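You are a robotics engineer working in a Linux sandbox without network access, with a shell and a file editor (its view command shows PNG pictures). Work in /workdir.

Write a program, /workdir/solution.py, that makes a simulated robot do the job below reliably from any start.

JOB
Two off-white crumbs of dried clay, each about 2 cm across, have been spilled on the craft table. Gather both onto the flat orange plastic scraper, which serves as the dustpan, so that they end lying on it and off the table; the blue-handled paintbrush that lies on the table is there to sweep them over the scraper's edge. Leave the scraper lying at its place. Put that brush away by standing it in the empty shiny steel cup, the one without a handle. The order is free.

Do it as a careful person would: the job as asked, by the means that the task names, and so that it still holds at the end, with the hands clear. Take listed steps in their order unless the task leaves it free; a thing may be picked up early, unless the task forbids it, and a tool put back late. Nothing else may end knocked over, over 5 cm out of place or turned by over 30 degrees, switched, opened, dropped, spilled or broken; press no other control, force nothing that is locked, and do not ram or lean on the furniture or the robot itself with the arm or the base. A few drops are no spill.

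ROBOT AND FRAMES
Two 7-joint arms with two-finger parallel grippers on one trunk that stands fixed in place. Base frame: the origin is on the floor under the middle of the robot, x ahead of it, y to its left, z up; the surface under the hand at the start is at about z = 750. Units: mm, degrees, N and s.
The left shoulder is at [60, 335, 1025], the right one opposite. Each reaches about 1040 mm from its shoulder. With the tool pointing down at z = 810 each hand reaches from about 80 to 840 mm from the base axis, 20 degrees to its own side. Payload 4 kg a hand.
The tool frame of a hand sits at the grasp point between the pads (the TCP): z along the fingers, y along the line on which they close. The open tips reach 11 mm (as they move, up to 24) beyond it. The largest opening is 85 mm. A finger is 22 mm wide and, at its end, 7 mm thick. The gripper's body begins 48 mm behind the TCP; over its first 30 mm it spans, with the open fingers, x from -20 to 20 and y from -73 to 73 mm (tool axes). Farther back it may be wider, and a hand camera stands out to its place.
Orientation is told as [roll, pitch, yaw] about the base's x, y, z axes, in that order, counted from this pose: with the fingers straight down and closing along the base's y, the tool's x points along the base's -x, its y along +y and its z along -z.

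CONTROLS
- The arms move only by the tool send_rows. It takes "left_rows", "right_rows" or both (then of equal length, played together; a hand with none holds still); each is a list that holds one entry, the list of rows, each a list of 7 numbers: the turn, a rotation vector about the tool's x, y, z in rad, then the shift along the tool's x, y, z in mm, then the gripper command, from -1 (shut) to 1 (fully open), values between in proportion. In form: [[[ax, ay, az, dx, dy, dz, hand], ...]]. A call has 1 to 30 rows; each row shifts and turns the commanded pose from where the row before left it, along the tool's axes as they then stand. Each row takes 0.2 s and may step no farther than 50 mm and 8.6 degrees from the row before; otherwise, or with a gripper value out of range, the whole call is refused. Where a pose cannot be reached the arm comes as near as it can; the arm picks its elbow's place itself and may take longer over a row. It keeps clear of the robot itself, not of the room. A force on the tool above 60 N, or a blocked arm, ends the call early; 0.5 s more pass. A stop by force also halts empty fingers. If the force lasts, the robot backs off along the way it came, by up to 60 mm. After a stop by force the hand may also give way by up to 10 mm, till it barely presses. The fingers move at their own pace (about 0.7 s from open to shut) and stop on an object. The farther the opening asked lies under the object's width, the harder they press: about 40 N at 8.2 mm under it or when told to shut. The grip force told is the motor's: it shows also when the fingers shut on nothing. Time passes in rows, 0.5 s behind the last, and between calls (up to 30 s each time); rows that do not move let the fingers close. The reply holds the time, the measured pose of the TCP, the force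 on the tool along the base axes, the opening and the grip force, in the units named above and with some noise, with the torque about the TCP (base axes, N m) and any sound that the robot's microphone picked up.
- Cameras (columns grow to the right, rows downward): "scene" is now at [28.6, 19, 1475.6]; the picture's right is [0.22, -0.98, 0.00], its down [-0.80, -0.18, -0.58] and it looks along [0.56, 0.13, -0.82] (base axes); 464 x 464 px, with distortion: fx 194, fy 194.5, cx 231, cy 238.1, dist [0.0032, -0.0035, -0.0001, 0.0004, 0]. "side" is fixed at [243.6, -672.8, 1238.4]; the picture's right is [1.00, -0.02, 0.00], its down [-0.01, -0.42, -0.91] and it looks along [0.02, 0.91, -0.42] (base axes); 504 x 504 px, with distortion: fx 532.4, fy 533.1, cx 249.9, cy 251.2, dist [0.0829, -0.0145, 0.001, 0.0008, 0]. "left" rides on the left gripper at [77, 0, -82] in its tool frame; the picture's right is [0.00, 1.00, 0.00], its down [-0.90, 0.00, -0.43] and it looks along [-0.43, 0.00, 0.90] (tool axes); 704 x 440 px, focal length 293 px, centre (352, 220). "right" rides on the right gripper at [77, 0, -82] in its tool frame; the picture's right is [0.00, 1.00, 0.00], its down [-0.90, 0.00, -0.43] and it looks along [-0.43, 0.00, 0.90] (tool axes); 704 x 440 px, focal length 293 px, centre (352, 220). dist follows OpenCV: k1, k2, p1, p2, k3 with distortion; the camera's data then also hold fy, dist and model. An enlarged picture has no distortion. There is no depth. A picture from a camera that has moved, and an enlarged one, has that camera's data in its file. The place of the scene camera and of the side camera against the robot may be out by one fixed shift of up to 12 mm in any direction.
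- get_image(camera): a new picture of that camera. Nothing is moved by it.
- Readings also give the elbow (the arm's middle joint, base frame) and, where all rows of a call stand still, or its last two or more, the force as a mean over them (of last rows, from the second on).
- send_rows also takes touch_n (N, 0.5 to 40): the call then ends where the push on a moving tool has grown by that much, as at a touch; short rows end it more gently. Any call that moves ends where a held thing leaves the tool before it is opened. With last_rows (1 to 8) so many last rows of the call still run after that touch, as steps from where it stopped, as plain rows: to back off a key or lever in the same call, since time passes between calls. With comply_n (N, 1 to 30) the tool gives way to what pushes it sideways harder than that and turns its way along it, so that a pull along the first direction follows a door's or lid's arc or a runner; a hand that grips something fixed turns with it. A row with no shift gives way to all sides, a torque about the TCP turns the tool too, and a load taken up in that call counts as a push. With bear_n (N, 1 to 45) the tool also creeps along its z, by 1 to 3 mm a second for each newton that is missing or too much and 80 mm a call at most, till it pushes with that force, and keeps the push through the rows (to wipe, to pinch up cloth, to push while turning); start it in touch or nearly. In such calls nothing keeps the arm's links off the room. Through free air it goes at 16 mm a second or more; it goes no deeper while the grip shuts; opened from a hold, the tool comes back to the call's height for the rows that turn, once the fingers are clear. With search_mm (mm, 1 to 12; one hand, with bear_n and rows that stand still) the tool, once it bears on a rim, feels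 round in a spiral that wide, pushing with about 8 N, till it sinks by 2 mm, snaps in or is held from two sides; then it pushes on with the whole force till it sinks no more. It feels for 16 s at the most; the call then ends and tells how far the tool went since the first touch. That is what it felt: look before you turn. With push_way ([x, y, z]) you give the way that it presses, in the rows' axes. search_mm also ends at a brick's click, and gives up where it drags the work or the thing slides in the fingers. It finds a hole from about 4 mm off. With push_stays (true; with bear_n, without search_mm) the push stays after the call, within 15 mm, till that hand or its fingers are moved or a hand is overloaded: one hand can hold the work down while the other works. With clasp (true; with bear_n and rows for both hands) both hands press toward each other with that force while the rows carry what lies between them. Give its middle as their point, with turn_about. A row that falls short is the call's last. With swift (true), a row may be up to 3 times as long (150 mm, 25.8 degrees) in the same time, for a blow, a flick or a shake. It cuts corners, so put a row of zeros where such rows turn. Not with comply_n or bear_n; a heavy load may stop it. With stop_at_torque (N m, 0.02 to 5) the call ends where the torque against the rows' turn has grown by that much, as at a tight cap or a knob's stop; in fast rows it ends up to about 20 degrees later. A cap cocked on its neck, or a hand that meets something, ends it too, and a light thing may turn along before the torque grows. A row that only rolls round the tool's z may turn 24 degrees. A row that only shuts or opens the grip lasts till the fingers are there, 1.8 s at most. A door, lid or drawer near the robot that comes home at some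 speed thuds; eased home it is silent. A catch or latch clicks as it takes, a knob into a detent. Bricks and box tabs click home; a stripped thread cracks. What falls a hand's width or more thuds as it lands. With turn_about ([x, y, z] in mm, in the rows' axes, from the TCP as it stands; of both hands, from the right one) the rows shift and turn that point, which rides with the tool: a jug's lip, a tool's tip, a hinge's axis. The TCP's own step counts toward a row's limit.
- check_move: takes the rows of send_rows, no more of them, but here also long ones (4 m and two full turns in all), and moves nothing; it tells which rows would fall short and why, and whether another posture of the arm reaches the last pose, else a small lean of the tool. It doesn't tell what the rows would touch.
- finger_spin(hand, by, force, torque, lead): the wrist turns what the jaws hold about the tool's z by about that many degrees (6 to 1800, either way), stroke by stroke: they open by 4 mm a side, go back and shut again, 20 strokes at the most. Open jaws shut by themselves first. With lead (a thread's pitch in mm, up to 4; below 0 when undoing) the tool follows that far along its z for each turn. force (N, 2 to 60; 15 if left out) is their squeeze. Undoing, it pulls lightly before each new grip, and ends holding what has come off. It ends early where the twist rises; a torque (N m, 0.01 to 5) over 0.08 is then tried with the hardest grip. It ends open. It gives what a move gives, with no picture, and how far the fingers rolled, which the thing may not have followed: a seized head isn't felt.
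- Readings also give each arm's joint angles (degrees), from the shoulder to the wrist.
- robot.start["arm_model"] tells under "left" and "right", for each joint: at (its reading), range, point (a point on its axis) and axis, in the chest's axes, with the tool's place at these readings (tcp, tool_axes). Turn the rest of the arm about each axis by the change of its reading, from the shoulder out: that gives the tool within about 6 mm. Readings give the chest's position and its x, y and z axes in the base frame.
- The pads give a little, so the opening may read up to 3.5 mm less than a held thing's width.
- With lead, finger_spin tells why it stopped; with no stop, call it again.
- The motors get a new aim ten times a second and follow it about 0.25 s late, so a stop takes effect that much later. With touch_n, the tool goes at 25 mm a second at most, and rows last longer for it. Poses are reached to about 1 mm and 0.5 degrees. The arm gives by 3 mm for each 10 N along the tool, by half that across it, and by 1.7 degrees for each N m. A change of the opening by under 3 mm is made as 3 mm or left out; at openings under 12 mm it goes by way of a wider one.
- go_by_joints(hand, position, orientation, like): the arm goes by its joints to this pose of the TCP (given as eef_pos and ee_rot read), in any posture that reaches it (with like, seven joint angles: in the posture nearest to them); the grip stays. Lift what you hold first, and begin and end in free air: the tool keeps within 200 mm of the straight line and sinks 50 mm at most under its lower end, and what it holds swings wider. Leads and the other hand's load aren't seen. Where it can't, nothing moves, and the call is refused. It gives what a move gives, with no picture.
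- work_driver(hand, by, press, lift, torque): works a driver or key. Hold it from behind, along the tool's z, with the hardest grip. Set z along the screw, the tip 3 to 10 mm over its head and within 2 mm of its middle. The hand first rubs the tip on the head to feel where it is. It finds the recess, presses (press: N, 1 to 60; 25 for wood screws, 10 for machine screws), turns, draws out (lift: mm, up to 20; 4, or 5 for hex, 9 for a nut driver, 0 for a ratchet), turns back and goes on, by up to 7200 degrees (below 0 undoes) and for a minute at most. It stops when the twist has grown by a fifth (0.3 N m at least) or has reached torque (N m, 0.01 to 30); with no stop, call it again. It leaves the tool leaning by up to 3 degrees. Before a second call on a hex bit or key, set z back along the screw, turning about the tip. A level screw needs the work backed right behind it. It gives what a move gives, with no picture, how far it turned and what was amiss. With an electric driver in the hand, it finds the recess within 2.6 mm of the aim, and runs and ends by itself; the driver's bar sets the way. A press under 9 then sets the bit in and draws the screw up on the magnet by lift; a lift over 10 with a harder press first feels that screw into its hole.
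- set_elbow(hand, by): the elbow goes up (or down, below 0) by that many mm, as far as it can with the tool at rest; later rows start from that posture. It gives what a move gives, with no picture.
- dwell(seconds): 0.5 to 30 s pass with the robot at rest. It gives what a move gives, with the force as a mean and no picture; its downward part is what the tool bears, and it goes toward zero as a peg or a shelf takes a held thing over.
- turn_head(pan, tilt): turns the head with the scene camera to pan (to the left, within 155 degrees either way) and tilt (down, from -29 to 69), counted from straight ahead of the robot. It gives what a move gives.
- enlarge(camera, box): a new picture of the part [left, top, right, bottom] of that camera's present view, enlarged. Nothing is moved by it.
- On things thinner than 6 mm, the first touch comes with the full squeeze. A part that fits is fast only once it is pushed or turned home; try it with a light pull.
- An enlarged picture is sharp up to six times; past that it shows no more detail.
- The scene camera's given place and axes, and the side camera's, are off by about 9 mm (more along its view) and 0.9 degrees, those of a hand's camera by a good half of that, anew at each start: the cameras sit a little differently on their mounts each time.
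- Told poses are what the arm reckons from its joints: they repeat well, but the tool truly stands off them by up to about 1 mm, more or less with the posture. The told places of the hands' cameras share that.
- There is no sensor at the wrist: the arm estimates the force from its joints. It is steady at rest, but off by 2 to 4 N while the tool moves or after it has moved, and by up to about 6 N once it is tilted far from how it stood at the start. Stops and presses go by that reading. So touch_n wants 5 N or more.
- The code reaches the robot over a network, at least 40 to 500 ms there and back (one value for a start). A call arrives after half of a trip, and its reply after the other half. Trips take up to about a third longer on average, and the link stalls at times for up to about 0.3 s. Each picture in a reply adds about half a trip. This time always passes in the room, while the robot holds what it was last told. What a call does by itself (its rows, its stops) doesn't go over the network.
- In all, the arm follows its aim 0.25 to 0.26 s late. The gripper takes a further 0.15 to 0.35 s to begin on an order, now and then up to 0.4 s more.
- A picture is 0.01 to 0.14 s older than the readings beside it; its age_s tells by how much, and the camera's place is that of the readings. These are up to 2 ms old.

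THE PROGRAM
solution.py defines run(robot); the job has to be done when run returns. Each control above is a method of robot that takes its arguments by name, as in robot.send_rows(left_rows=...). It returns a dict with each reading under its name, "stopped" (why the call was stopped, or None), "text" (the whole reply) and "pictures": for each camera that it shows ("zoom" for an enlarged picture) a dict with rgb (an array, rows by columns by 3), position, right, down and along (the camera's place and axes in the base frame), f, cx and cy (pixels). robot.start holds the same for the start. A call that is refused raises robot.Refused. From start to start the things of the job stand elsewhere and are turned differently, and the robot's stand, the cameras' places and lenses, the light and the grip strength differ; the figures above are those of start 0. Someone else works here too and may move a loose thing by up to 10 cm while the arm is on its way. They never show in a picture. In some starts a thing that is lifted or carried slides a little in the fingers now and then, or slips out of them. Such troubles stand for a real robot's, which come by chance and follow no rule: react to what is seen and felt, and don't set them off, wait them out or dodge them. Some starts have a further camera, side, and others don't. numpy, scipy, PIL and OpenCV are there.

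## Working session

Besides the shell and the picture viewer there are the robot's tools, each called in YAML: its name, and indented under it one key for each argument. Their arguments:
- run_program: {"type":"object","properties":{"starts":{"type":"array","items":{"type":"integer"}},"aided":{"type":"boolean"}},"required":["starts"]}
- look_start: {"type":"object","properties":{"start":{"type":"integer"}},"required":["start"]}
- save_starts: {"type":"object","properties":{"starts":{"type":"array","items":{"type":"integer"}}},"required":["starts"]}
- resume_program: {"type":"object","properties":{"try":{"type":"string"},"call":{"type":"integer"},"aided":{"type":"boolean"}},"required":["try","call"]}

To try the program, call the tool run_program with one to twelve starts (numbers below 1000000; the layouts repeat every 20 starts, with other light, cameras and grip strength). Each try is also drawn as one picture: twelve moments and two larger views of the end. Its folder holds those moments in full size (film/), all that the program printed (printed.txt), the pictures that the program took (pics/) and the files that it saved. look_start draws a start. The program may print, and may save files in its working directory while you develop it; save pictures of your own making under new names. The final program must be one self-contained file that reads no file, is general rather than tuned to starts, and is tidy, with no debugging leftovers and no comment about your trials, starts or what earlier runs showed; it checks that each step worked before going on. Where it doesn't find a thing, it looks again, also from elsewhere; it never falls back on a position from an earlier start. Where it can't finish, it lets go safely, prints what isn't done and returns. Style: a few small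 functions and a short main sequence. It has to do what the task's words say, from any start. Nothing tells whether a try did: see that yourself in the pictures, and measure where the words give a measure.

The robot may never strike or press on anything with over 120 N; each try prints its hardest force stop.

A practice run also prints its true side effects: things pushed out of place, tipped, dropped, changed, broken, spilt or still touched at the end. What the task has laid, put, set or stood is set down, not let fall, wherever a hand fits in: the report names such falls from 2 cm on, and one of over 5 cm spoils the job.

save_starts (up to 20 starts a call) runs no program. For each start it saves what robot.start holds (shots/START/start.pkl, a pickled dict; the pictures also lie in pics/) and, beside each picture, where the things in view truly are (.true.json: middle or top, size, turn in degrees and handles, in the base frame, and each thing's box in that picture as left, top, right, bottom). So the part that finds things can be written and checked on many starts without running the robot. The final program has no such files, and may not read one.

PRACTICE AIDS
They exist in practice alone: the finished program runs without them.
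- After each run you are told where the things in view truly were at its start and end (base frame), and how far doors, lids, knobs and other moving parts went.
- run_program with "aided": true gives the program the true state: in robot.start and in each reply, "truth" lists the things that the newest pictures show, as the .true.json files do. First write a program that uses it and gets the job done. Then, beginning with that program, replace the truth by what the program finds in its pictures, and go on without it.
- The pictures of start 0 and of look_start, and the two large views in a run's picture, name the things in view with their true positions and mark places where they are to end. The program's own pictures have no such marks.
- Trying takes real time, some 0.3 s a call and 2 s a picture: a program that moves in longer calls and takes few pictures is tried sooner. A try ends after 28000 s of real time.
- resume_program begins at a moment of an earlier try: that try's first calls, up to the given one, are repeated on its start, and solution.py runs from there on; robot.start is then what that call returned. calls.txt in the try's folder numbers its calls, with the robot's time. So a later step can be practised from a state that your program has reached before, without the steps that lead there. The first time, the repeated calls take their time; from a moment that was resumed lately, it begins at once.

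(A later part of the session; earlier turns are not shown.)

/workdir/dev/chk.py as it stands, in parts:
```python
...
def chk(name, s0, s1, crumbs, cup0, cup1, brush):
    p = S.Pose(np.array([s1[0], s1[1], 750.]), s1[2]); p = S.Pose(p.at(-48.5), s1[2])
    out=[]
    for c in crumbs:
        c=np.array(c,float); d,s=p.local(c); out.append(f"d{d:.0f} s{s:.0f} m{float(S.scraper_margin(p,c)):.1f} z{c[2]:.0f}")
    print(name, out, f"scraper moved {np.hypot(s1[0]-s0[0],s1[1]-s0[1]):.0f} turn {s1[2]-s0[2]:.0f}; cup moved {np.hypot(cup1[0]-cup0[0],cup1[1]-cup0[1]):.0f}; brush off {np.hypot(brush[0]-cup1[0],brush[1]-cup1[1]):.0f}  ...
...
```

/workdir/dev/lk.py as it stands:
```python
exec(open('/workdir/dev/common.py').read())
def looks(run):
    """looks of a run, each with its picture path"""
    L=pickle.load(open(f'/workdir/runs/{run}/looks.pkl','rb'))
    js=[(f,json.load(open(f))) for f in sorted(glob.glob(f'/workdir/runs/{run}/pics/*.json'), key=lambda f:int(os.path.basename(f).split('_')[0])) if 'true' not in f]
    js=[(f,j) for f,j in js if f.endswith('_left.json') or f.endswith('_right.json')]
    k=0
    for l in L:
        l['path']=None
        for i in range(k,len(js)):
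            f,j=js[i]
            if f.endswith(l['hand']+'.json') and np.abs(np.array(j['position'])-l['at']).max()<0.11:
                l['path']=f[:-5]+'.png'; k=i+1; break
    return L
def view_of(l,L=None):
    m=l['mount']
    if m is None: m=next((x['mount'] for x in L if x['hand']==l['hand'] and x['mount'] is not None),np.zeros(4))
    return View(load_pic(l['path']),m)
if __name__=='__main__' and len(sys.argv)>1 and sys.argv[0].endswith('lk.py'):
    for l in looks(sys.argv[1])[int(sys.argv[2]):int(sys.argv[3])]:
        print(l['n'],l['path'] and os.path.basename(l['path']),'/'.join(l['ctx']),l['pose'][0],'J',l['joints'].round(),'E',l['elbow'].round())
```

View /workdir/runs/045_start475/film.png

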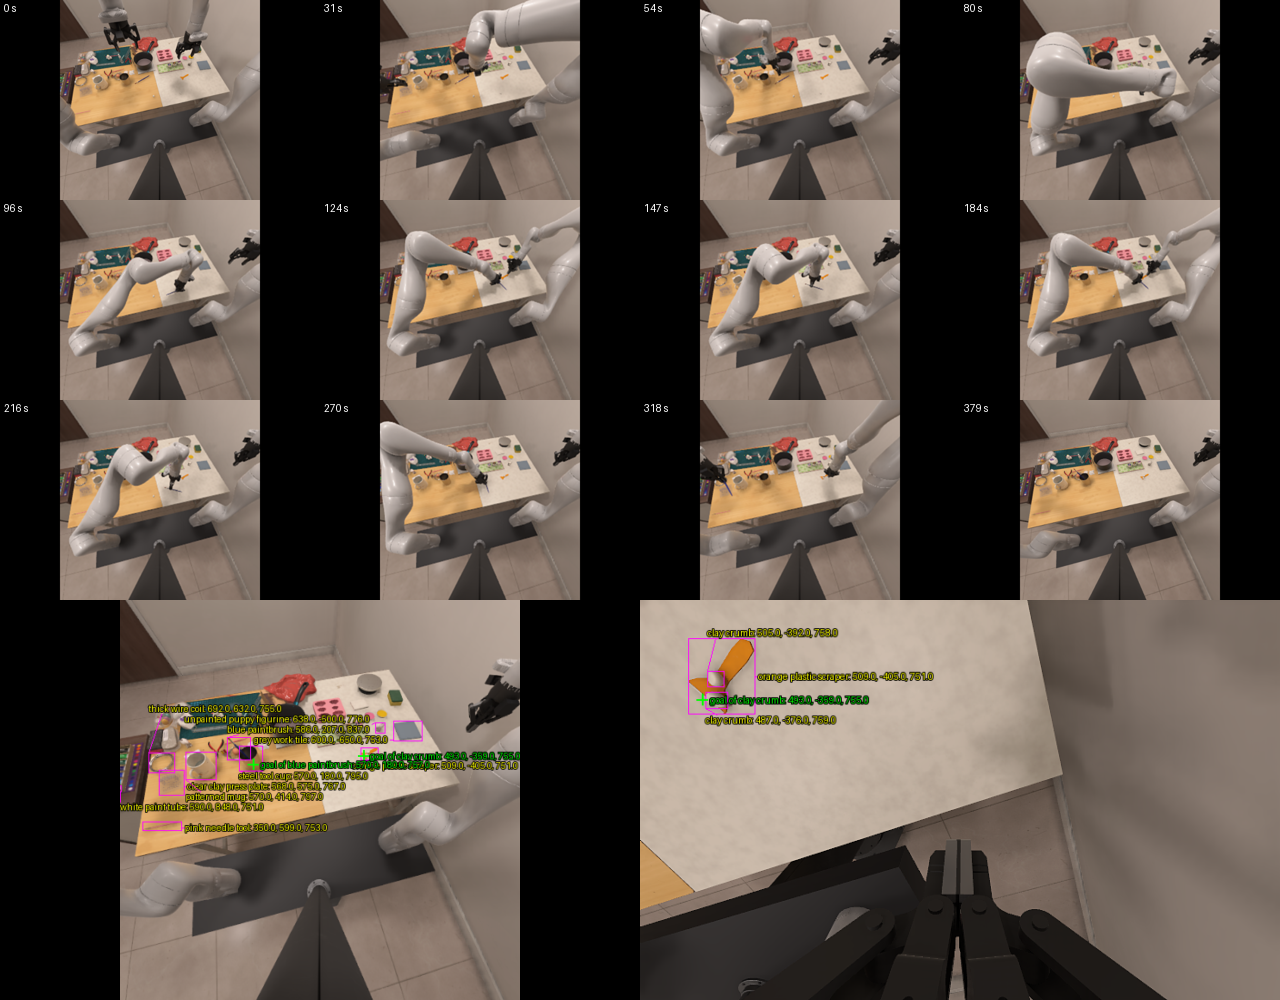

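run_program:
  starts: [70321,15502,88843,23164,640005,31926,999907,50508,7709,420010,123451,86412]

```text
start 70321: the program ran to its end; ended at 452 s after 269 calls; force stops 0; side effects: none; picture: runs/046_start70321/film.png
truly, at the start (base frame, mm): blue paintbrush middle [482.0, -94.0, 754.0], turned 81.0 degrees; clay crumb middle [327.0, 32.0, 757.0], turned -106.0 degrees; orange plastic scraper middle [317.0, -197.0, 751.0], turned 87.0 degrees; clay crumb middle [376.0, -63.0, 756.0], turned 173.0 degrees; steel tool cup middle [509.0, 185.0, 795.0], turned 128.0 degrees; clay berry pot middle [663.0, -328.0, 775.0], turned 170.0 degrees; checked drying tray middle [660.0, -340.0, 754.0], turned 90.0 degrees; clay pebble pot middle [669.0, -384.0, 775.0], turned 130.0 degrees; black saucepan middle [805.0, -121.0, 817.0], turned -36.0 degrees; patterned mug middle [570.0, 363.0, 797.0], turned 150.0 degrees; peach clay ball middle [662.0, 210.0, 765.0]; small wire coil middle [664.0, 208.0, 755.0], turned 90.0 degrees; white tile middle [738.0, -78.0, 755.0], turned 93.0 degrees; clay flower pot middle [675.0, -440.0, 775.0], turned 90.0 degrees; crumpled tissue middle [682.0, 76.0, 760.0]; red clay punch middle [678.0, 266.0, 763.0], turned 90.0 degrees
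truly, at the end (base frame, mm): blue paintbrush middle [494.0, 213.0, 837.0], turned 121.0 degrees; clay crumb middle [308.0, -231.0, 759.0], turned 135.0 degrees; orange plastic scraper middle [317.0, -200.0, 751.0], turned 87.0 degrees; clay crumb middle [317.0, -210.0, 758.0], turned 156.0 degrees; steel tool cup middle [509.0, 185.0, 795.0], turned 128.0 degrees; pink needle tool middle [350.0, 549.0, 753.0], turned 90.0 degrees; clear clay press plate middle [568.0, 525.0, 767.0], turned 98.0 degrees; grey work tile middle [600.0, -700.0, 753.0], turned 85.0 degrees; unpainted puppy figurine middle [638.0, -550.0, 776.0], turned 100.0 degrees; white paint tube middle [590.0, 798.0, 751.0], turned 85.0 degrees; sky blue paint tube middle [629.0, 798.0, 751.0], turned 85.0 degrees; patterned mug middle [570.0, 363.0, 797.0], turned 150.0 degrees; thick wire coil middle [692.0, 582.0, 755.0], turned 90.0 degrees
truly, parts that move: long-nose pliers handle turns from 0 (shut) to 14 (open) degrees: -0 at the start, -0 to -0 on the way, -0 at the end

start 15502: the program ran to its end; ended at 342 s after 232 calls; force stops 0; side effects: none; picture: runs/046_start15502/film.png
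truly, at the start (base frame, mm): blue paintbrush middle [576.0, 43.0, 754.0], turned 101.0 degrees; clay crumb middle [309.0, 91.0, 757.0], turned 108.0 degrees; orange plastic scraper middle [380.0, -281.0, 751.0], turned -41.0 degrees; clay crumb middle [351.0, 143.0, 756.0], turned -150.0 degrees; steel tool cup middle [505.0, 199.0, 795.0], turned -3.0 degrees; patterned mug middle [570.0, 464.0, 797.0], turned 150.0 degrees; peach clay ball middle [662.0, 311.0, 765.0]; small wire coil middle [664.0, 308.0, 755.0], turned 90.0 degrees; red clay punch middle [677.0, 367.0, 763.0], turned 90.0 degrees; yellow clay punch middle [672.0, 378.0, 763.0], turned 90.0 degrees; small clear box middle [675.0, 372.0, 759.0], turned 125.0 degrees; crumpled tissue middle [682.0, 176.0, 760.0]; white clay disc middle [698.0, 233.0, 754.0]; short pink modelling tool middle [744.0, 312.0, 754.0], turned 96.0 degrees; long-nose pliers handle middle [724.0, 394.0, 755.0], turned to -0.0 degrees (shut 0.0, open 14.0); clay berry pot middle [663.0, -228.0, 775.0], turned 170.0 degrees
truly, at the end (base frame, mm): blue paintbrush middle [511.0, 219.0, 825.0], turned 75.0 degrees; clay crumb middle [371.0, -274.0, 759.0], turned 45.0 degrees; orange plastic scraper middle [381.0, -281.0, 751.0], turned -41.0 degrees; clay crumb middle [353.0, -261.0, 758.0], turned -170.0 degrees; steel tool cup middle [505.0, 199.0, 795.0], turned -3.0 degrees; pink needle tool middle [350.0, 649.0, 753.0], turned 90.0 degrees; clear clay press plate middle [568.0, 625.0, 767.0], turned 98.0 degrees; grey work tile middle [600.0, -600.0, 753.0], turned 85.0 degrees; patterned mug middle [570.0, 464.0, 797.0], turned 150.0 degrees; unpainted puppy figurine middle [638.0, -450.0, 776.0], turned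 100.0 degrees; thick wire coil middle [692.0, 682.0, 755.0], turned 90.0 degrees; sealed white clay pack middle [681.0, 520.0, 757.0]
truly, parts that move: long-nose pliers handle turns from 0 (shut) to 14 (open) degrees: -0 at the start, -0 to -0 on the way, -0 at the end; spray button slides from 0 (shut) to 4 (open) mm: -0 at the start, -0 to -0 on the way, -0 at the end

start 88843: the program ran to its end; ended at 398 s after 242 calls; force stops 0; side effects: none; picture: runs/046_start88843/film.png
truly, at the start (base frame, mm): blue paintbrush middle [361.0, 157.0, 754.0], turned 102.0 degrees; clay crumb middle [402.0, -7.0, 757.0], turned -130.0 degrees; orange plastic scraper middle [351.0, -318.0, 751.0], turned 134.0 degrees; clay crumb middle [523.0, -53.0, 756.0], turned 60.0 degrees; steel tool cup middle [462.0, 167.0, 795.0], turned -9.0 degrees; clay berry pot middle [613.0, -328.0, 775.0], turned 170.0 degrees
truly, at the end (base frame, mm): blue paintbrush middle [452.0, 185.0, 825.0], turned 121.0 degrees; clay crumb middle [379.0, -345.0, 759.0], turned -143.0 degrees; orange plastic scraper middle [353.0, -320.0, 751.0], turned 134.0 degrees; clay crumb middle [357.0, -326.0, 758.0], turned 7.0 degrees; steel tool cup middle [462.0, 167.0, 795.0], turned -9.0 degrees; pink needle tool middle [300.0, 549.0, 753.0], turned 90.0 degrees; clear clay press plate middle [518.0, 525.0, 767.0], turned 98.0 degrees; grey work tile middle [550.0, -700.0, 753.0], turned 85.0 degrees; unpainted puppy figurine middle [588.0, -550.0, 776.0], turned 100.0 degrees; thick wire coil middle [642.0, 582.0, 755.0], turned 90.0 degrees; patterned mug middle [520.0, 363.0, 797.0], turned 150.0 degrees; clay flower pot middle [625.0, -440.0, 775.0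], turned 90.0 degrees; yellow paint dish middle [695.0, -610.0, 756.0], turned 90.0 degrees
truly, parts that move: long-nose pliers handle turns from 0 (shut) to 14 (open) degrees: -0 at the start, -0 to -0 on the way, -0 at the end

start 23164: the program ran to its end; ended at 358 s after 227 calls; force stops 0; side effects: none; picture: runs/046_start23164/film.png
truly, at the start (base frame, mm): blue paintbrush middle [577.0, 6.0, 754.0], turned 70.0 degrees; clay crumb middle [314.0, 57.0, 757.0], turned 78.0 degrees; orange plastic scraper middle [436.0, -269.0, 751.0], turned 164.0 degrees; clay crumb middle [423.0, -140.0, 756.0], turned -125.0 degrees; steel tool cup middle [494.0, 225.0, 795.0], turned 20.0 degrees; clay berry pot middle [663.0, -228.0, 775.0], turned 170.0 degrees; crumpled tissue middle [682.0, 176.0, 760.0]; clay pebble pot middle [669.0, -284.0, 775.0], turned 130.0 degrees; checked drying tray middle [660.0, -240.0, 754.0], turned 90.0 degrees; peach clay ball middle [662.0, 310.0, 765.0]
truly, at the end (base frame, mm): blue paintbrush middle [476.0, 253.0, 837.0], turned 120.0 degrees; clay crumb middle [468.0, -271.0, 759.0], turned 47.0 degrees; orange plastic scraper middle [436.0, -269.0, 751.0], turned 164.0 degrees; clay crumb middle [438.0, -272.0, 758.0], turned -51.0 degrees; steel tool cup middle [493.0, 226.0, 795.0], turned 20.0 degrees; pink needle tool middle [350.0, 649.0, 753.0], turned 90.0 degrees; clear clay press plate middle [568.0, 625.0, 767.0], turned 98.0 degrees; grey work tile middle [600.0, -600.0, 753.0], turned 85.0 degrees; patterned mug middle [570.0, 463.0, 797.0], turned 150.0 degrees; unpainted puppy figurine middle [638.0, -450.0, 776.0], turned 100.0 degrees; thick wire coil middle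 [692.0, 682.0, 755.0], turned 90.0 degrees; sealed white clay pack middle [682.0, 519.0, 757.0]
truly, parts that move: long-nose pliers handle turns from 0 (shut) to 14 (open) degrees: -0 at the start, -0 to -0 on the way, -0 at the end

start 640005: the program ran to its end; ended at 344 s after 227 calls; force stops 0; side effects: none; picture: runs/046_start640005/film.png
truly, at the start (base frame, mm): blue paintbrush middle [278.0, 219.0, 754.0], turned 120.0 degrees; clay crumb middle [392.0, 72.0, 757.0], turned -134.0 degrees; orange plastic scraper middle [344.0, -41.0, 751.0], turned 161.0 degrees; clay crumb middle [297.0, -142.0, 756.0], turned -104.0 degrees; steel tool cup middle [415.0, 193.0, 795.0], turned 90.0 degrees; clay berry pot middle [613.0, -228.0, 775.0], turned 170.0 degrees; patterned mug middle [520.0, 464.0, 797.0], turned 150.0 degrees; peach clay ball middle [612.0, 311.0, 765.0]; checked drying tray middle [610.0, -240.0, 754.0], turned 90.0 degrees; clay pebble pot middle [619.0, -284.0, 775.0], turned 130.0 degrees; small wire coil middle [614.0, 308.0, 755.0], turned 90.0 degrees; red clay punch middle [627.0, 366.0, 763.0], turned 90.0 degrees; yellow clay punch middle [622.0, 378.0, 763.0], turned 90.0 degrees; black saucepan middle [755.0, -21.0, 817.0], turned -36.0 degrees; small clear box middle [625.0, 372.0, 759.0], turned 125.0 degrees; crumpled tissue middle [632.0, 176.0, 760.0]
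truly, at the end (base frame, mm): blue paintbrush middle [398.0, 206.0, 825.0], turned 137.0 degrees; clay crumb middle [349.0, -43.0, 759.0], turned -116.0 degrees; orange plastic scraper middle [343.0, -43.0, 751.0], turned 161.0 degrees; clay crumb middle [372.0, -58.0, 758.0], turned -122.0 degrees; steel tool cup middle [415.0, 193.0, 795.0], turned 90.0 degrees; pink needle tool middle [300.0, 649.0, 753.0], turned 90.0 degrees; clear clay press plate middle [518.0, 625.0, 767.0], turned 98.0 degrees; grey work tile middle [550.0, -600.0, 753.0], turned 85.0 degrees; patterned mug middle [520.0, 464.0, 797.0], turned 150.0 degrees; unpainted puppy figurine middle [588.0, -450.0, 776.0], turned 100.0 degrees; thick wire coil middle [642.0, 682.0, 755.0], turned 90.0 degrees; sealed white clay pack middle [631.0, 520.0, 757.0]; white paint tube middle [540.0, 898.0, 751.0], turned 85.0 degrees; sky blue paint tube middle [579.0, 898.0, 751.0], turned 85.0 degrees
truly, parts that move: long-nose pliers handle turns from 0 (shut) to 14 (open) degrees: -0 at the start, -0 to -0 on the way, -0 at the end

start 31926: the program ran to its end; ended at 1175 s after 818 calls; force stops 0; side effects: none; picture: runs/046_start31926/film.png
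truly, at the start (base frame, mm): blue paintbrush middle [366.0, 219.0, 754.0], turned 97.0 degrees; clay crumb middle [238.0, 38.0, 757.0], turned 176.0 degrees; orange plastic scraper middle [278.0, -201.0, 751.0], turned -18.0 degrees; clay crumb middle [268.0, 128.0, 756.0], turned 148.0 degrees; steel tool cup middle [475.0, 248.0, 795.0], turned 131.0 degrees; patterned mug middle [520.0, 413.0, 797.0], turned 150.0 degrees; peach clay ball middle [612.0, 260.0, 765.0]; yellow clay punch middle [623.0, 328.0, 763.0], turned 90.0 degrees; red clay punch middle [628.0, 316.0, 763.0], turned 90.0 degrees; small clear box middle [625.0, 322.0, 759.0], turned 125.0 degrees; small wire coil middle [614.0, 258.0, 755.0], turned 90.0 degrees; long-nose pliers handle middle [674.0, 343.0, 755.0], turned to -0.0 degrees (shut 0.0, open 14.0); long-nose pliers middle [658.0, 380.0, 755.0], turned 2.0 degrees; white clay disc middle [648.0, 183.0, 754.0]; sealed white clay pack middle [632.0, 469.0, 757.0]; short pink modelling tool middle [694.0, 262.0, 754.0], turned 96.0 degrees
truly, at the end (base frame, mm): blue paintbrush middle [478.0, 269.0, 825.0], turned 75.0 degrees; clay crumb middle [280.0, -208.0, 759.0], turned 63.0 degrees; orange plastic scraper middle [289.0, -210.0, 751.0], turned -12.0 degrees; clay crumb middle [255.0, -199.0, 758.0], turned 30.0 degrees; steel tool cup middle [475.0, 248.0, 795.0], turned 131.0 degrees; pink needle tool middle [300.0, 599.0, 753.0], turned 90.0 degrees; clear clay press plate middle [518.0, 575.0, 767.0], turned 98.0 degrees; grey work tile middle [550.0, -650.0, 753.0], turned 85.0 degrees; unpainted puppy figurine middle [588.0, -500.0, 776.0], turned 100.0 degrees; patterned mug middle [520.0, 413.0, 797.0], turned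 150.0 degrees; white paint tube middle [540.0, 848.0, 751.0], turned 85.0 degrees; thick wire coil middle [642.0, 632.0, 755.0], turned 90.0 degrees; sky blue paint tube middle [579.0, 848.0, 751.0], turned 85.0 degrees; sealed white clay pack middle [632.0, 469.0, 757.0]; cobalt paint tube middle [618.0, 848.0, 751.0], turned 85.0 degrees
truly, parts that move: long-nose pliers handle turns from 0 (shut) to 14 (open) degrees: -0 at the start, -0 to -0 on the way, -0 at the end

start 999907: the program ran to its end; ended at 320 s after 219 calls; force stops 0; side effects: none; picture: runs/046_start999907/film.png
truly, at the start (base frame, mm): blue paintbrush middle [599.0, -56.0, 754.0], turned 59.0 degrees; clay crumb middle [385.0, -56.0, 757.0], turned -112.0 degrees; orange plastic scraper middle [591.0, -246.0, 751.0], turned -78.0 degrees; clay crumb middle [346.0, 53.0, 756.0], turned -60.0 degrees; steel tool cup middle [555.0, 167.0, 795.0], turned 133.0 degrees; patterned mug middle [620.0, 413.0, 797.0], turned 150.0 degrees; clay berry pot middle [713.0, -278.0, 775.0], turned 170.0 degrees; peach clay ball middle [712.0, 260.0, 765.0]; checked drying tray middle [710.0, -290.0, 754.0], turned 90.0 degrees; clay pebble pot middle [719.0, -334.0, 775.0], turned 130.0 degrees; small wire coil middle [714.0, 258.0, 755.0], turned 90.0 degrees
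truly, at the end (base frame, mm): blue paintbrush middle [547.0, 137.0, 837.0], turned -105.0 degrees; clay crumb middle [590.0, -242.0, 759.0], turned 130.0 degrees; orange plastic scraper middle [592.0, -249.0, 751.0], turned -78.0 degrees; clay crumb middle [586.0, -228.0, 760.0], turned 166.0 degrees; steel tool cup middle [555.0, 167.0, 795.0], turned 133.0 degrees; pink needle tool middle [400.0, 599.0, 753.0], turned 90.0 degrees; clear clay press plate middle [618.0, 575.0, 767.0], turned 98.0 degrees; grey work tile middle [650.0, -650.0, 753.0], turned 85.0 degrees; patterned mug middle [620.0, 413.0, 797.0], turned 150.0 degrees
truly, parts that move: round-nose pliers handle turns from 0 (shut) to 17 (open) degrees: -0 at the start, -0 to -0 on the way, -0 at the end; long-nose pliers handle turns from 0 (shut) to 14 (open) degrees: -0 at the start, -0 to -0 on the way, -0 at the end; spray button slides from 0 (shut) to 4 (open) mm: -0 at the start, -0 to -0 on the way, -0 at the end

start 50508: the program ran to its end; ended at 321 s after 194 calls; force stops 0; side effects: none; picture: runs/046_start50508/film.png
truly, at the start (base frame, mm): blue paintbrush middle [450.0, -129.0, 754.0], turned -103.0 degrees; clay crumb middle [298.0, -102.0, 757.0], turned -81.0 degrees; orange plastic scraper middle [310.0, 32.0, 751.0], turned 56.0 degrees; clay crumb middle [277.0, -56.0, 756.0], turned -54.0 degrees; steel tool cup middle [507.0, 177.0, 795.0], turned 26.0 degrees; clay berry pot middle [663.0, -228.0, 775.0], turned 170.0 degrees; clay pebble pot middle [669.0, -284.0, 775.0], turned 130.0 degrees
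truly, at the end (base frame, mm): blue paintbrush middle [490.0, 204.0, 837.0], turned 120.0 degrees; clay crumb middle [307.0, 11.0, 759.0], turned -52.0 degrees; orange plastic scraper middle [317.0, 41.0, 751.0], turned 55.0 degrees; clay crumb middle [311.0, 35.0, 758.0], turned -67.0 degrees; steel tool cup middle [507.0, 177.0, 795.0], turned 26.0 degrees; pink needle tool middle [350.0, 649.0, 753.0], turned 90.0 degrees; clear clay press plate middle [568.0, 625.0, 767.0], turned 98.0 degrees; grey work tile middle [600.0, -600.0, 753.0], turned 85.0 degrees; patterned mug middle [570.0, 463.0, 797.0], turned 150.0 degrees; unpainted puppy figurine middle [638.0, -450.0, 776.0], turned 100.0 degrees; thick wire coil middle [692.0, 682.0, 755.0], turned 90.0 degrees

start 7709: the program ran to its end; ended at 296 s after 185 calls; force stops 0; side effects: none; picture: runs/046_start7709/film.png
truly, at the start (base frame, mm): blue paintbrush middle [501.0, 82.0, 754.0], turned 118.0 degrees; clay crumb middle [559.0, -24.0, 757.0], turned 49.0 degrees; orange plastic scraper middle [344.0, 122.0, 751.0], turned 137.0 degrees; clay crumb middle [493.0, -54.0, 756.0], turned 172.0 degrees; steel tool cup middle [529.0, 253.0, 795.0], turned -117.0 degrees; peach clay ball middle [662.0, 311.0, 765.0]; patterned mug middle [570.0, 464.0, 797.0], turned 150.0 degrees; crumpled tissue middle [682.0, 176.0, 760.0]; small wire coil middle [664.0, 308.0, 755.0], turned 90.0 degrees; white clay disc middle [698.0, 233.0, 754.0]
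truly, at the end (base frame, mm): blue paintbrush middle [536.0, 274.0, 825.0], turned 74.0 degrees; clay crumb middle [365.0, 108.0, 759.0], turned -27.0 degrees; orange plastic scraper middle [344.0, 123.0, 751.0], turned 137.0 degrees; clay crumb middle [348.0, 117.0, 758.0], turned -44.0 degrees; steel tool cup middle [529.0, 254.0, 795.0], turned -117.0 degrees; pink needle tool middle [350.0, 649.0, 753.0], turned 90.0 degrees; clear clay press plate middle [568.0, 625.0, 767.0], turned 98.0 degrees; grey work tile middle [600.0, -600.0, 753.0], turned 85.0 degrees; patterned mug middle [570.0, 464.0, 797.0], turned 150.0 degrees; unpainted puppy figurine middle [638.0, -450.0, 776.0], turned 100.0 degrees; thick wire coil middle [692.0, 682.0, 755.0], turned 90.0 degrees
truly, parts that move: long-nose pliers handle turns from 0 (shut) to 14 (open) degrees: -0 at the start, -0 to -0 on the way, -0 at the end; spray button slides from 0 (shut) to 4 (open) mm: -0 at the start, -0 to -0 on the way, -0 at the end

start 420010: the program ran to its end; ended at 381 s after 238 calls; force stops 0; side effects: none; picture: runs/046_start420010/film.png
truly, at the start (base frame, mm): blue paintbrush middle [432.0, -364.0, 754.0], turned -72.0 degrees; clay crumb middle [360.0, 106.0, 757.0], turned -122.0 degrees; orange plastic scraper middle [272.0, -129.0, 751.0], turned -104.0 degrees; clay crumb middle [288.0, -354.0, 756.0], turned -15.0 degrees; steel tool cup middle [488.0, 199.0, 795.0], turned -123.0 degrees; crumpled tissue middle [632.0, 76.0, 760.0]; white clay disc middle [648.0, 133.0, 754.0]; peach clay ball middle [612.0, 211.0, 765.0]; spray button middle [799.0, 159.0, 849.0], slid to -0.0 (shut 0.0, open 4.0); black saucepan middle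 [755.0, -121.0, 817.0], turned -36.0 degrees; small wire coil middle [614.0, 208.0, 755.0], turned 90.0 degrees; spray head middle [799.0, 159.0, 798.0], turned 90.0 degrees; white tile middle [688.0, -78.0, 755.0], turned 93.0 degrees; red clay punch middle [627.0, 266.0, 763.0], turned 90.0 degrees; short pink modelling tool middle [694.0, 212.0, 754.0], turned 96.0 degrees; yellow clay punch middle [622.0, 278.0, 763.0], turned 90.0 degrees
truly, at the end (base frame, mm): blue paintbrush middle [490.0, 220.0, 825.0], turned 78.0 degrees; clay crumb middle [275.0, -125.0, 759.0], turned 105.0 degrees; orange plastic scraper middle [272.0, -130.0, 751.0], turned -104.0 degrees; clay crumb middle [289.0, -97.0, 758.0], turned -35.0 degrees; steel tool cup middle [488.0, 199.0, 795.0], turned -123.0 degrees; pink needle tool middle [300.0, 549.0, 753.0], turned 90.0 degrees; clear clay press plate middle [518.0, 525.0, 767.0], turned 98.0 degrees; grey work tile middle [550.0, -700.0, 753.0], turned 85.0 degrees; unpainted puppy figurine middle [588.0, -550.0, 776.0], turned 100.0 degrees; white paint tube middle [540.0, 798.0, 751.0], turned 85.0 degrees; sky blue paint tube middle [579.0, 798.0, 751.0], turned 85.0 degrees; thick wire coil middle [642.0, 582.0, 755.0], turned 90.0 degrees; patterned mug middle [520.0, 364.0, 797.0], turned 150.0 degrees; cobalt paint tube middle [617.0, 798.0, 751.0], turned 85.0 degrees; clay flower pot middle [625.0, -440.0, 775.0], turned 90.0 degrees; lemon paint tube middle [540.0, 921.0, 751.0], turned 85.0 degrees
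truly, parts that move: spray button slides from 0 (shut) to 4 (open) mm: -0 at the start, -0 to -0 on the way, -0 at the end; long-nose pliers handle turns from 0 (shut) to 14 (open) degrees: -0 at the start, -0 to -0 on the way, -0 at the end

start 123451: the program ran to its end; ended at 288 s after 183 calls; force stops 0; side effects: none; picture: runs/046_start123451/film.png
truly, at the start (base frame, mm): blue paintbrush middle [323.0, 84.0, 754.0], turned 101.0 degrees; clay crumb middle [436.0, -118.0, 757.0], turned 171.0 degrees; orange plastic scraper middle [505.0, -215.0, 751.0], turned 3.0 degrees; clay crumb middle [481.0, -331.0, 756.0], turned 11.0 degrees; steel tool cup middle [552.0, 0.0, 795.0], turned 94.0 degrees; clay berry pot middle [663.0, -328.0, 775.0], turned 170.0 degrees; clay pebble pot middle [669.0, -384.0, 775.0], turned 130.0 degrees; checked drying tray middle [660.0, -340.0, 754.0], turned 90.0 degrees; clay flower pot middle [675.0, -440.0, 775.0], turned 90.0 degrees; crumpled tissue middle [682.0, 76.0, 760.0]; peach clay ball middle [662.0, 211.0, 765.0]; unpainted puppy figurine middle [638.0, -550.0, 776.0], turned 100.0 degrees; small wire coil middle [664.0, 208.0, 755.0], turned 90.0 degrees; white clay disc middle [698.0, 133.0, 754.0]; patterned mug middle [570.0, 364.0, 797.0], turned 150.0 degrees; red clay punch middle [677.0, 267.0, 763.0], turned 90.0 degrees
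truly, at the end (base frame, mm): blue paintbrush middle [574.0, -22.0, 837.0], turned -45.0 degrees; clay crumb middle [502.0, -222.0, 759.0], turned 171.0 degrees; orange plastic scraper middle [505.0, -220.0, 751.0], turned 6.0 degrees; clay crumb middle [474.0, -218.0, 758.0], turned -109.0 degrees; steel tool cup middle [552.0, 0.0, 795.0], turned 94.0 degrees; pink needle tool middle [350.0, 549.0, 753.0], turned 90.0 degrees; clear clay press plate middle [568.0, 525.0, 767.0], turned 98.0 degrees; grey work tile middle [600.0, -700.0, 753.0], turned 85.0 degrees; unpainted puppy figurine middle [638.0, -550.0, 776.0], turned 100.0 degrees; sky blue paint tube middle [629.0, 798.0, 751.0], turned 85.0 degrees; patterned mug middle [570.0, 364.0, 797.0], turned 150.0 degrees; thick wire coil middle [692.0, 582.0, 755.0], turned 90.0 degrees
truly, parts that move: spray button slides from 0 (shut) to 4 (open) mm: -0 at the start, -0 to -0 on the way, -0 at the end

start 86412: the program ran to its end; ended at 404 s after 249 calls; force stops 0; side effects: none; picture: runs/046_start86412/film.png
truly, at the start (base frame, mm): blue paintbrush middle [506.0, -321.0, 754.0], turned -97.0 degrees; clay crumb middle [528.0, 182.0, 757.0], turned -56.0 degrees; orange plastic scraper middle [324.0, -356.0, 751.0], turned -122.0 degrees; clay crumb middle [311.0, -26.0, 756.0], turned -2.0 degrees; steel tool cup middle [607.0, 214.0, 795.0], turned 94.0 degrees; patterned mug middle [620.0, 414.0, 797.0], turned 150.0 degrees; peach clay ball middle [712.0, 261.0, 765.0]; small wire coil middle [714.0, 258.0, 755.0], turned 90.0 degrees; crumpled tissue middle [732.0, 126.0, 760.0]; white clay disc middle [748.0, 183.0, 754.0]; red clay punch middle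 [727.0, 317.0, 763.0], turned 90.0 degrees; yellow clay punch middle [722.0, 328.0, 763.0], turned 90.0 degrees; small clear box middle [725.0, 322.0, 759.0], turned 125.0 degrees
truly, at the end (base frame, mm): blue paintbrush middle [616.0, 234.0, 825.0], turned 75.0 degrees; clay crumb middle [346.0, -328.0, 759.0], turned 10.0 degrees; orange plastic scraper middle [324.0, -357.0, 751.0], turned -122.0 degrees; clay crumb middle [325.0, -351.0, 758.0], turned -53.0 degrees; steel tool cup middle [607.0, 214.0, 795.0], turned 94.0 degrees; pink needle tool middle [400.0, 599.0, 753.0], turned 90.0 degrees; clear clay press plate middle [618.0, 575.0, 767.0], turned 98.0 degrees; grey work tile middle [650.0, -650.0, 753.0], turned 85.0 degrees; patterned mug middle [620.0, 414.0, 797.0], turned 150.0 degrees; unpainted puppy figurine middle [688.0, -500.0, 776.0], turned 100.0 degrees
truly, parts that move: long-nose pliers handle turns from 0 (shut) to 14 (open) degrees: -0 at the start, -0 to -0 on the way, -0 at the end; spray button slides from 0 (shut) to 4 (open) mm: -0 at the start, -0 to -0 on the way, -0 at the end
```

```bash
cd /workdir && cat runs/045_start476/pics/042_left.json; echo; sed -n 30,75p runs/045_start476/calls.txt | tr '\n' ';'; echo; grep -c 'lay_down' runs/043_*/log.txt; sed -n 1,91p dev/z_debug.py | head -100
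```

```text
{"position": [479.3, -14.8, 976.8], "right": [0.5046, -0.8634, -0.0018], "down": [-0.8486, -0.4963, 0.183], "along": [-0.1589, -0.0908, -0.9831], "f": 293.4, "cx": 352.0, "cy": 220.0, "age_s": 0.023}
30 77.5 s check_move;31 78.7 s send_rows;32 79.0 s get_image;33 80.7 s check_move;34 81.9 s send_rows;35 82.2 s get_image;36 83.4 s send_rows;37 84.4 s send_rows;38 91.3 s go_by_joints;39 91.6 s check_move;40 95.8 s send_rows;41 96.1 s get_image;42 96.5 s check_move;43 97.7 s send_rows;44 98.0 s get_image;45 99.9 s send_rows;46 101.7 s send_rows;47 104.3 s send_rows;48 105.3 s send_rows;49 106.9 s send_rows;50 108.2 s send_rows;51 108.5 s get_image;52 110.0 s check_move;53 112.2 s send_rows;54 112.5 s get_image;55 113.0 s check_move;56 114.6 s send_rows;57 116.2 s send_rows;58 119.1 s send_rows;59 120.1 s send_rows;60 121.5 s send_rows;61 123.0 s send_rows;62 123.3 s check_move;63 124.9 s send_rows;64 125.1 s get_image;65 127.0 s send_rows;66 127.3 s check_move;67 128.5 s send_rows;68 128.8 s get_image;69 129.2 s check_move;70 130.4 s send_rows;71 130.7 s get_image;72 132.6 s send_rows;73 134.4 s send_rows;74 137.1 s send_rows;75 138.1 s send_rows;
runs/043_start358/log.txt:2
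runs/043_start441/log.txt:2
runs/043_start442/log.txt:4
runs/043_start444/log.txt:3
runs/043_start447/log.txt:2
runs/043_start448/log.txt:2
runs/043_start450/log.txt:4
runs/043_start451/log.txt:2
runs/043_start453/log.txt:2
runs/043_start454/log.txt:2
runs/043_start455/log.txt:2
runs/043_start457/log.txt:2


# ======== development logging only
import pickle as _pickle
np.set_printoptions(precision=1, suppress=True, linewidth=200)
_LOG = open('log.txt', 'w'); _S = {'t': 0, 'truth': {}, 'n': 0, 'looks': [], 'job': None, 'ctx': [], 'elbow': 0}
def _log(*a):
    print('%3.0f #%d' % (_S['t'], _S['n']), *a, file=_LOG, flush=True)
class _Spy:
    def __init__(s, r): s.r = r; s.start = r.start; s.Refused = r.Refused
    def __getattr__(s, k):
        def f(**kw):
            t0 = _S['t']
            try: o = getattr(s.r, k)(**kw)
            except s.r.Refused as e:
                _log('   REFUSED', k, str(e)[:150]); raise
            _S['n'] += 1
            if k == 'go_by_joints':
                J = np.array(o[kw['hand'] + '_joint angles'])
                if np.abs(J - kw['like']).max() > 50 or _S.get('verbose'): _log('   GBJ %.1fs' % (o['time_s'] - t0), J.round(), np.round(kw['like']))
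            _S['t'] = o.get('time_s', _S['t'])
            for t in o.get('truth') or []:
                nm = t['name']
                if nm == 'clay crumb': nm += '%d' % t['size'][0]
                if nm in ('clay crumb20', 'clay crumb17', 'blue paintbrush', 'orange plastic scraper', 'steel tool cup'): _S['truth'][nm] = dict(t, n=_S['n'])
            if k == 'check_move' and 'fall short' in o['text']: _log('   CHK', o['text'][:170].replace('\n', ' ').replace('would fall short', '').replace('(1 is at the shoulder)', ''))
            if o.get('stopped') and ('touch_n' not in kw or 'left the' in o['stopped']): _log('   STOP', o['stopped'][:90])
            if 'heard' in o.get('text', ''): _log('   SOUND', [l for l in o['text'].split('\n') if 'heard' in l])
            return o
        return f
def _m(job): return ' m%d,%d' % tuple(job.marks) if job.holder and job.marks is not None else ''
def _state(job):
    sc = job.scene; T = _S['truth']
    if sc is None: return ''
    out = ' '.join('(%.0f,%.0f)' % sc.scraper.local(c) for c in sc.crumbs) + _m(job)
    if 'orange plastic scraper' in T:
        s = T['orange plastic scraper']; P = Pose(np.array(s['centre']) - 48.5 * way(s['yaw']), s['yaw'])
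        out += ' | T ' + ' '.join('(%.0f,%.0f%s)' % (*P.local(np.array(T[k]['centre'])), ' t%d' % T[k]['tilt'] if T[k]['tilt'] > 3 else '') for k in ('clay crumb20', 'clay crumb17') if k in T)
        out += ' S%.0f,%.0f,%.0f' % (*s['centre'][:2], s['yaw'])
    return out
def _fmt(a):
    if isinstance(a, Arm): return a.name[0]
    if isinstance(a, Grip): return 'G%.0f/%.0f' % (a.reach, a.angle)
    if isinstance(a, Stroke): return '%s %d,%d>%d,%d s%d r%d%s' % (a.arm.name[0], *a.crumb[:2], *a.goal[:2], *a.hold[:2], ' tip' * bool(a.hold[2] < 15))
    if isinstance(a, Entry): return 'c%d %s' % (a.cost, _fmt(a.stroke))
    if isinstance(a, Slide): return 'c%d %s %s' % (a.cost, a.arm.name[0], a.shift[:2])
    return str(a)
def _wrap(name):
    f = getattr(Job, name)
    def g(self, *a):
        _S['job'] = self; _S['ctx'].append(name)
        try: r = f(self, *a)
        except Trouble as e:
            _log(name, *map(_fmt, a), '!!', str(e)[:90]); raise
        finally: _S['ctx'].pop()
        if name in ('pick_up', 'lay_down', 'stand_brush'): _log(name, *map(_fmt, a), r if r is not None else '', _m(self))
        elif name not in ('find_cup', 'put_away', 'clear_hands'): _log(name, *map(_fmt, a), r if r is not None else '', _state(self))
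        return r
    setattr(Job, name, g)
for _n in ('survey', 'pick_up', 'lay_down', 'sweep', 'find_cup', 'stand_brush', 'sweep_over_edge', 'look_for', 'shift_scraper', 'free_brush', 'put_away', 'clear_hands'): _wrap(_n)
_td = Arm.touch_down
def _td2(self, p, a):
    r = _td(self, p, a)
    if abs(r) > 2.2: _log('   touch', self.name, '%.1f' % r, self.reading('force'), str(self.reply['stopped'])[:20])
    return r
Arm.touch_down = _td2
_pic = Arm.picture
def _pic2(self):
    p = _pic(self); j = _S['job']; sc = j and j.scene
    e = self.body(*self.measured(), HAND_BALLS)[-4, :3] - self.reading('elbow'); _S['elbow'] = max(_S['elbow'], np.linalg.norm(e))
    _S['looks'].append(dict(hand=self.name, at=np.array(p['position']), along=np.array(p['along']), mount=self.mount, pose=self.measured(), n=_S['n'], ctx=list(_S['ctx']), elbow=e,
        truth={k: dict(v) for k, v in _S['truth'].items()}, held=bool(j and j.holder is self), mark=j and j.marks, joints=self.reading('joint angles'),
        crumbs=sc and [c.copy() for c in sc.crumbs], scraper=sc and (sc.scraper.point, sc.scraper.heading), cup=sc and sc.cup, front=sc and sc.table.front))
    return p
Arm.picture = _pic2
_run = run
def run(robot):
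    try: _run(_Spy(robot))
    except Exception:
        import traceback; _log(traceback.format_exc()); raise
    finally: _pickle.dump(_S['looks'], open('looks.pkl', 'wb'))
    _log('end; elbow off %.0f' % _S['elbow'])
def _dump(sc, name):
    _pickle.dump(dict(table=sc.table.__dict__, cup=sc.cup, scraper=sc.scraper.__dict__, brush=sc.brush and sc.brush.__dict__, crumbs=sc.crumbs), open(name, 'wb'))
_plan = Scene.plan
def _plan2(self, *a):
    if not _S.get('dumped'): _S['dumped'] = 1; _dump(self, 'scene.pkl')
    try: return _plan(self, *a)
    except Trouble as e:
        _log('plan !!', e); _dump(self, 'noplan.pkl'); raise
Scene.plan = _plan2
```

```bash
cd /workdir; python - <<'EOF'
import sys; sys.path.insert(0,'dev'); sys.path.insert(0,'.')
from chk import chk
chk(70321,(317,-197,87),(317,-200,87),[(308,-231,759),(317,-210,758)],(509,185),(509,185),(494,213,837))
chk(15502,(380,-281,-41),(381,-281,-41),[(371,-274,759),(353,-261,758)],(505,199),(505,199),(511,219,825))
chk(88843,(351,-318,134),(353,-320,134),[(379,-345,759),(357,-326,758)],(462,167),(462,167),(452,185,825))
chk(23164,(436,-269,164),(436,-269,164),[(468,-271,759),(438,-272,758)],(494,225),(493,226),(476,253,837))
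chk(640005,(344,-41,161),(343,-43,161),[(349,-43,759),(372,-58,758)],(415,193),(415,193),(398,206,825))
chk(31926,(278,-201,-18),(289,-210,-12),[(280,-208,759),(255,-199,758)],(475,248),(475,248),(478,269,825))
chk(999907,(591,-246,-78),(592,-249,-78),[(590,-242,759),(586,-228,760)],(555,167),(555,167),(547,137,837))
chk(50508,(310,32,56),(317,41,55),[(307,11,759),(311,35,758)],(507,177),(507,177),(490,204,837))
chk(7709,(344,122,137),(344,123,137),[(365,108,759),(348,117,758)],(529,253),(529,254),(536,274,825))
chk(420010,(272,-129,-104),(272,-130,-104),[(275,-125,759),(289,-97,758)],(488,199),(488,199),(490,220,825))
chk(123451,(505,-215,3),(505,-220,6),[(502,-222,759),(474,-218,758)],(552,0),(552,0),(574,-22,837))
chk(86412,(324,-356,-122),(324,-357,-122),[(346,-328,759),(325,-351,758)],(607,214),(607,214),(616,234,825))
EOF
for d in runs/046_*; do echo -n "$d: "; cat $d/printed.txt | wc -c; done; ls runs/046_start31926/pics | wc -l; cat dev/lm.py
```

```text
70321 ['d17 s7 m7.3 z759', 'd39 s-1 m6.9 z758'] scraper moved 3 turn 0; cup moved 0; brush off 32 z837
15502 ['d36 s-1 m6.4 z759', 'd14 s-3 m12.5 z758'] scraper moved 1 turn 0; cup moved 0; brush off 21 z825
88843 ['d12 s-1 m12.5 z759', 'd41 s1 m6.0 z758'] scraper moved 3 turn 0; cup moved 0; brush off 21 z825
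23164 ['d17 s-7 m7.6 z759', 'd46 s2 m5.2 z758'] scraper moved 0 turn 0; cup moved 1; brush off 32 z837
640005 ['d43 s-2 m5.4 z759', 'd16 s5 m10.0 z758'] scraper moved 2 turn 0; cup moved 0; brush off 21 z825
31926 ['d39 s0 m7.3 z759', 'd13 s4 m12.9 z758'] scraper moved 14 turn 6; cup moved 0; brush off 21 z825
999907 ['d41 s-1 m6.7 z759', 'd27 s-2 m6.0 z760'] scraper moved 3 turn 0; cup moved 0; brush off 31 z837
50508 ['d18 s-9 m5.2 z759', 'd40 s1 m5.8 z758'] scraper moved 11 turn -1; cup moved 0; brush off 32 z837
7709 ['d23 s-3 m6.8 z759', 'd41 s2 m5.6 z758'] scraper moved 1 turn 0; cup moved 1; brush off 21 z825
420010 ['d43 s2 m5.7 z759', 'd12 s9 m9.1 z758'] scraper moved 1 turn 0; cup moved 0; brush off 21 z825
123451 ['d45 s-2 m5.8 z759', 'd18 s5 m8.5 z758'] scraper moved 5 turn 3; cup moved 0; brush off 31 z837
86412 ['d12 s3 m12.2 z759', 'd43 s-2 m5.0 z758'] scraper moved 1 turn 0; cup moved 0; brush off 22 z825
runs/046_start123451: 0
runs/046_start15502: 0
runs/046_start23164: 0
runs/046_start31926: 0
runs/046_start420010: 0
runs/046_start50508: 0
runs/046_start640005: 0
runs/046_start70321: 0
runs/046_start7709: 0
runs/046_start86412: 0
runs/046_start88843: 0
runs/046_start999907: 0
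282
exec(open('/workdir/dev/common.py').read()); _a=sys.argv; sys.argv=['x']; exec(open('/workdir/dev/lk.py').read())
L=looks(_a[1]); S=[l for l in L if int(_a[2])<=l['n']<=int(_a[3]) and (len(_a)<5 or not any(c in l['ctx'] for c in ('pick_up','lay_down','find_cup','survey')))]
out=[]
for l in S[:16]:
    im=cv2.imread(l['path']); v=view_of(l,L)
    for c in l['crumbs'] or []: u=v.pixel(at_height(c,757.)).astype(int); cv2.circle(im,(int(u[0]),int(u[1])),24,(0,200,0),1)
    im=cv2.resize(im[:360,110:594],None,fx=.62,fy=.62,interpolation=cv2.INTER_AREA); cv2.putText(im,'#%d %s %s'%(l['n'],l['hand'][0],l['ctx'][-1]),(3,12),0,.45,(255,0,0),1); out.append(im)
while len(out)%4: out.append(out[0]*0)
cv2.imwrite('/workdir/dev/m1.png',np.vstack([np.hstack(out[i:i+4]) for i in range(0,len(out),4)]))
```

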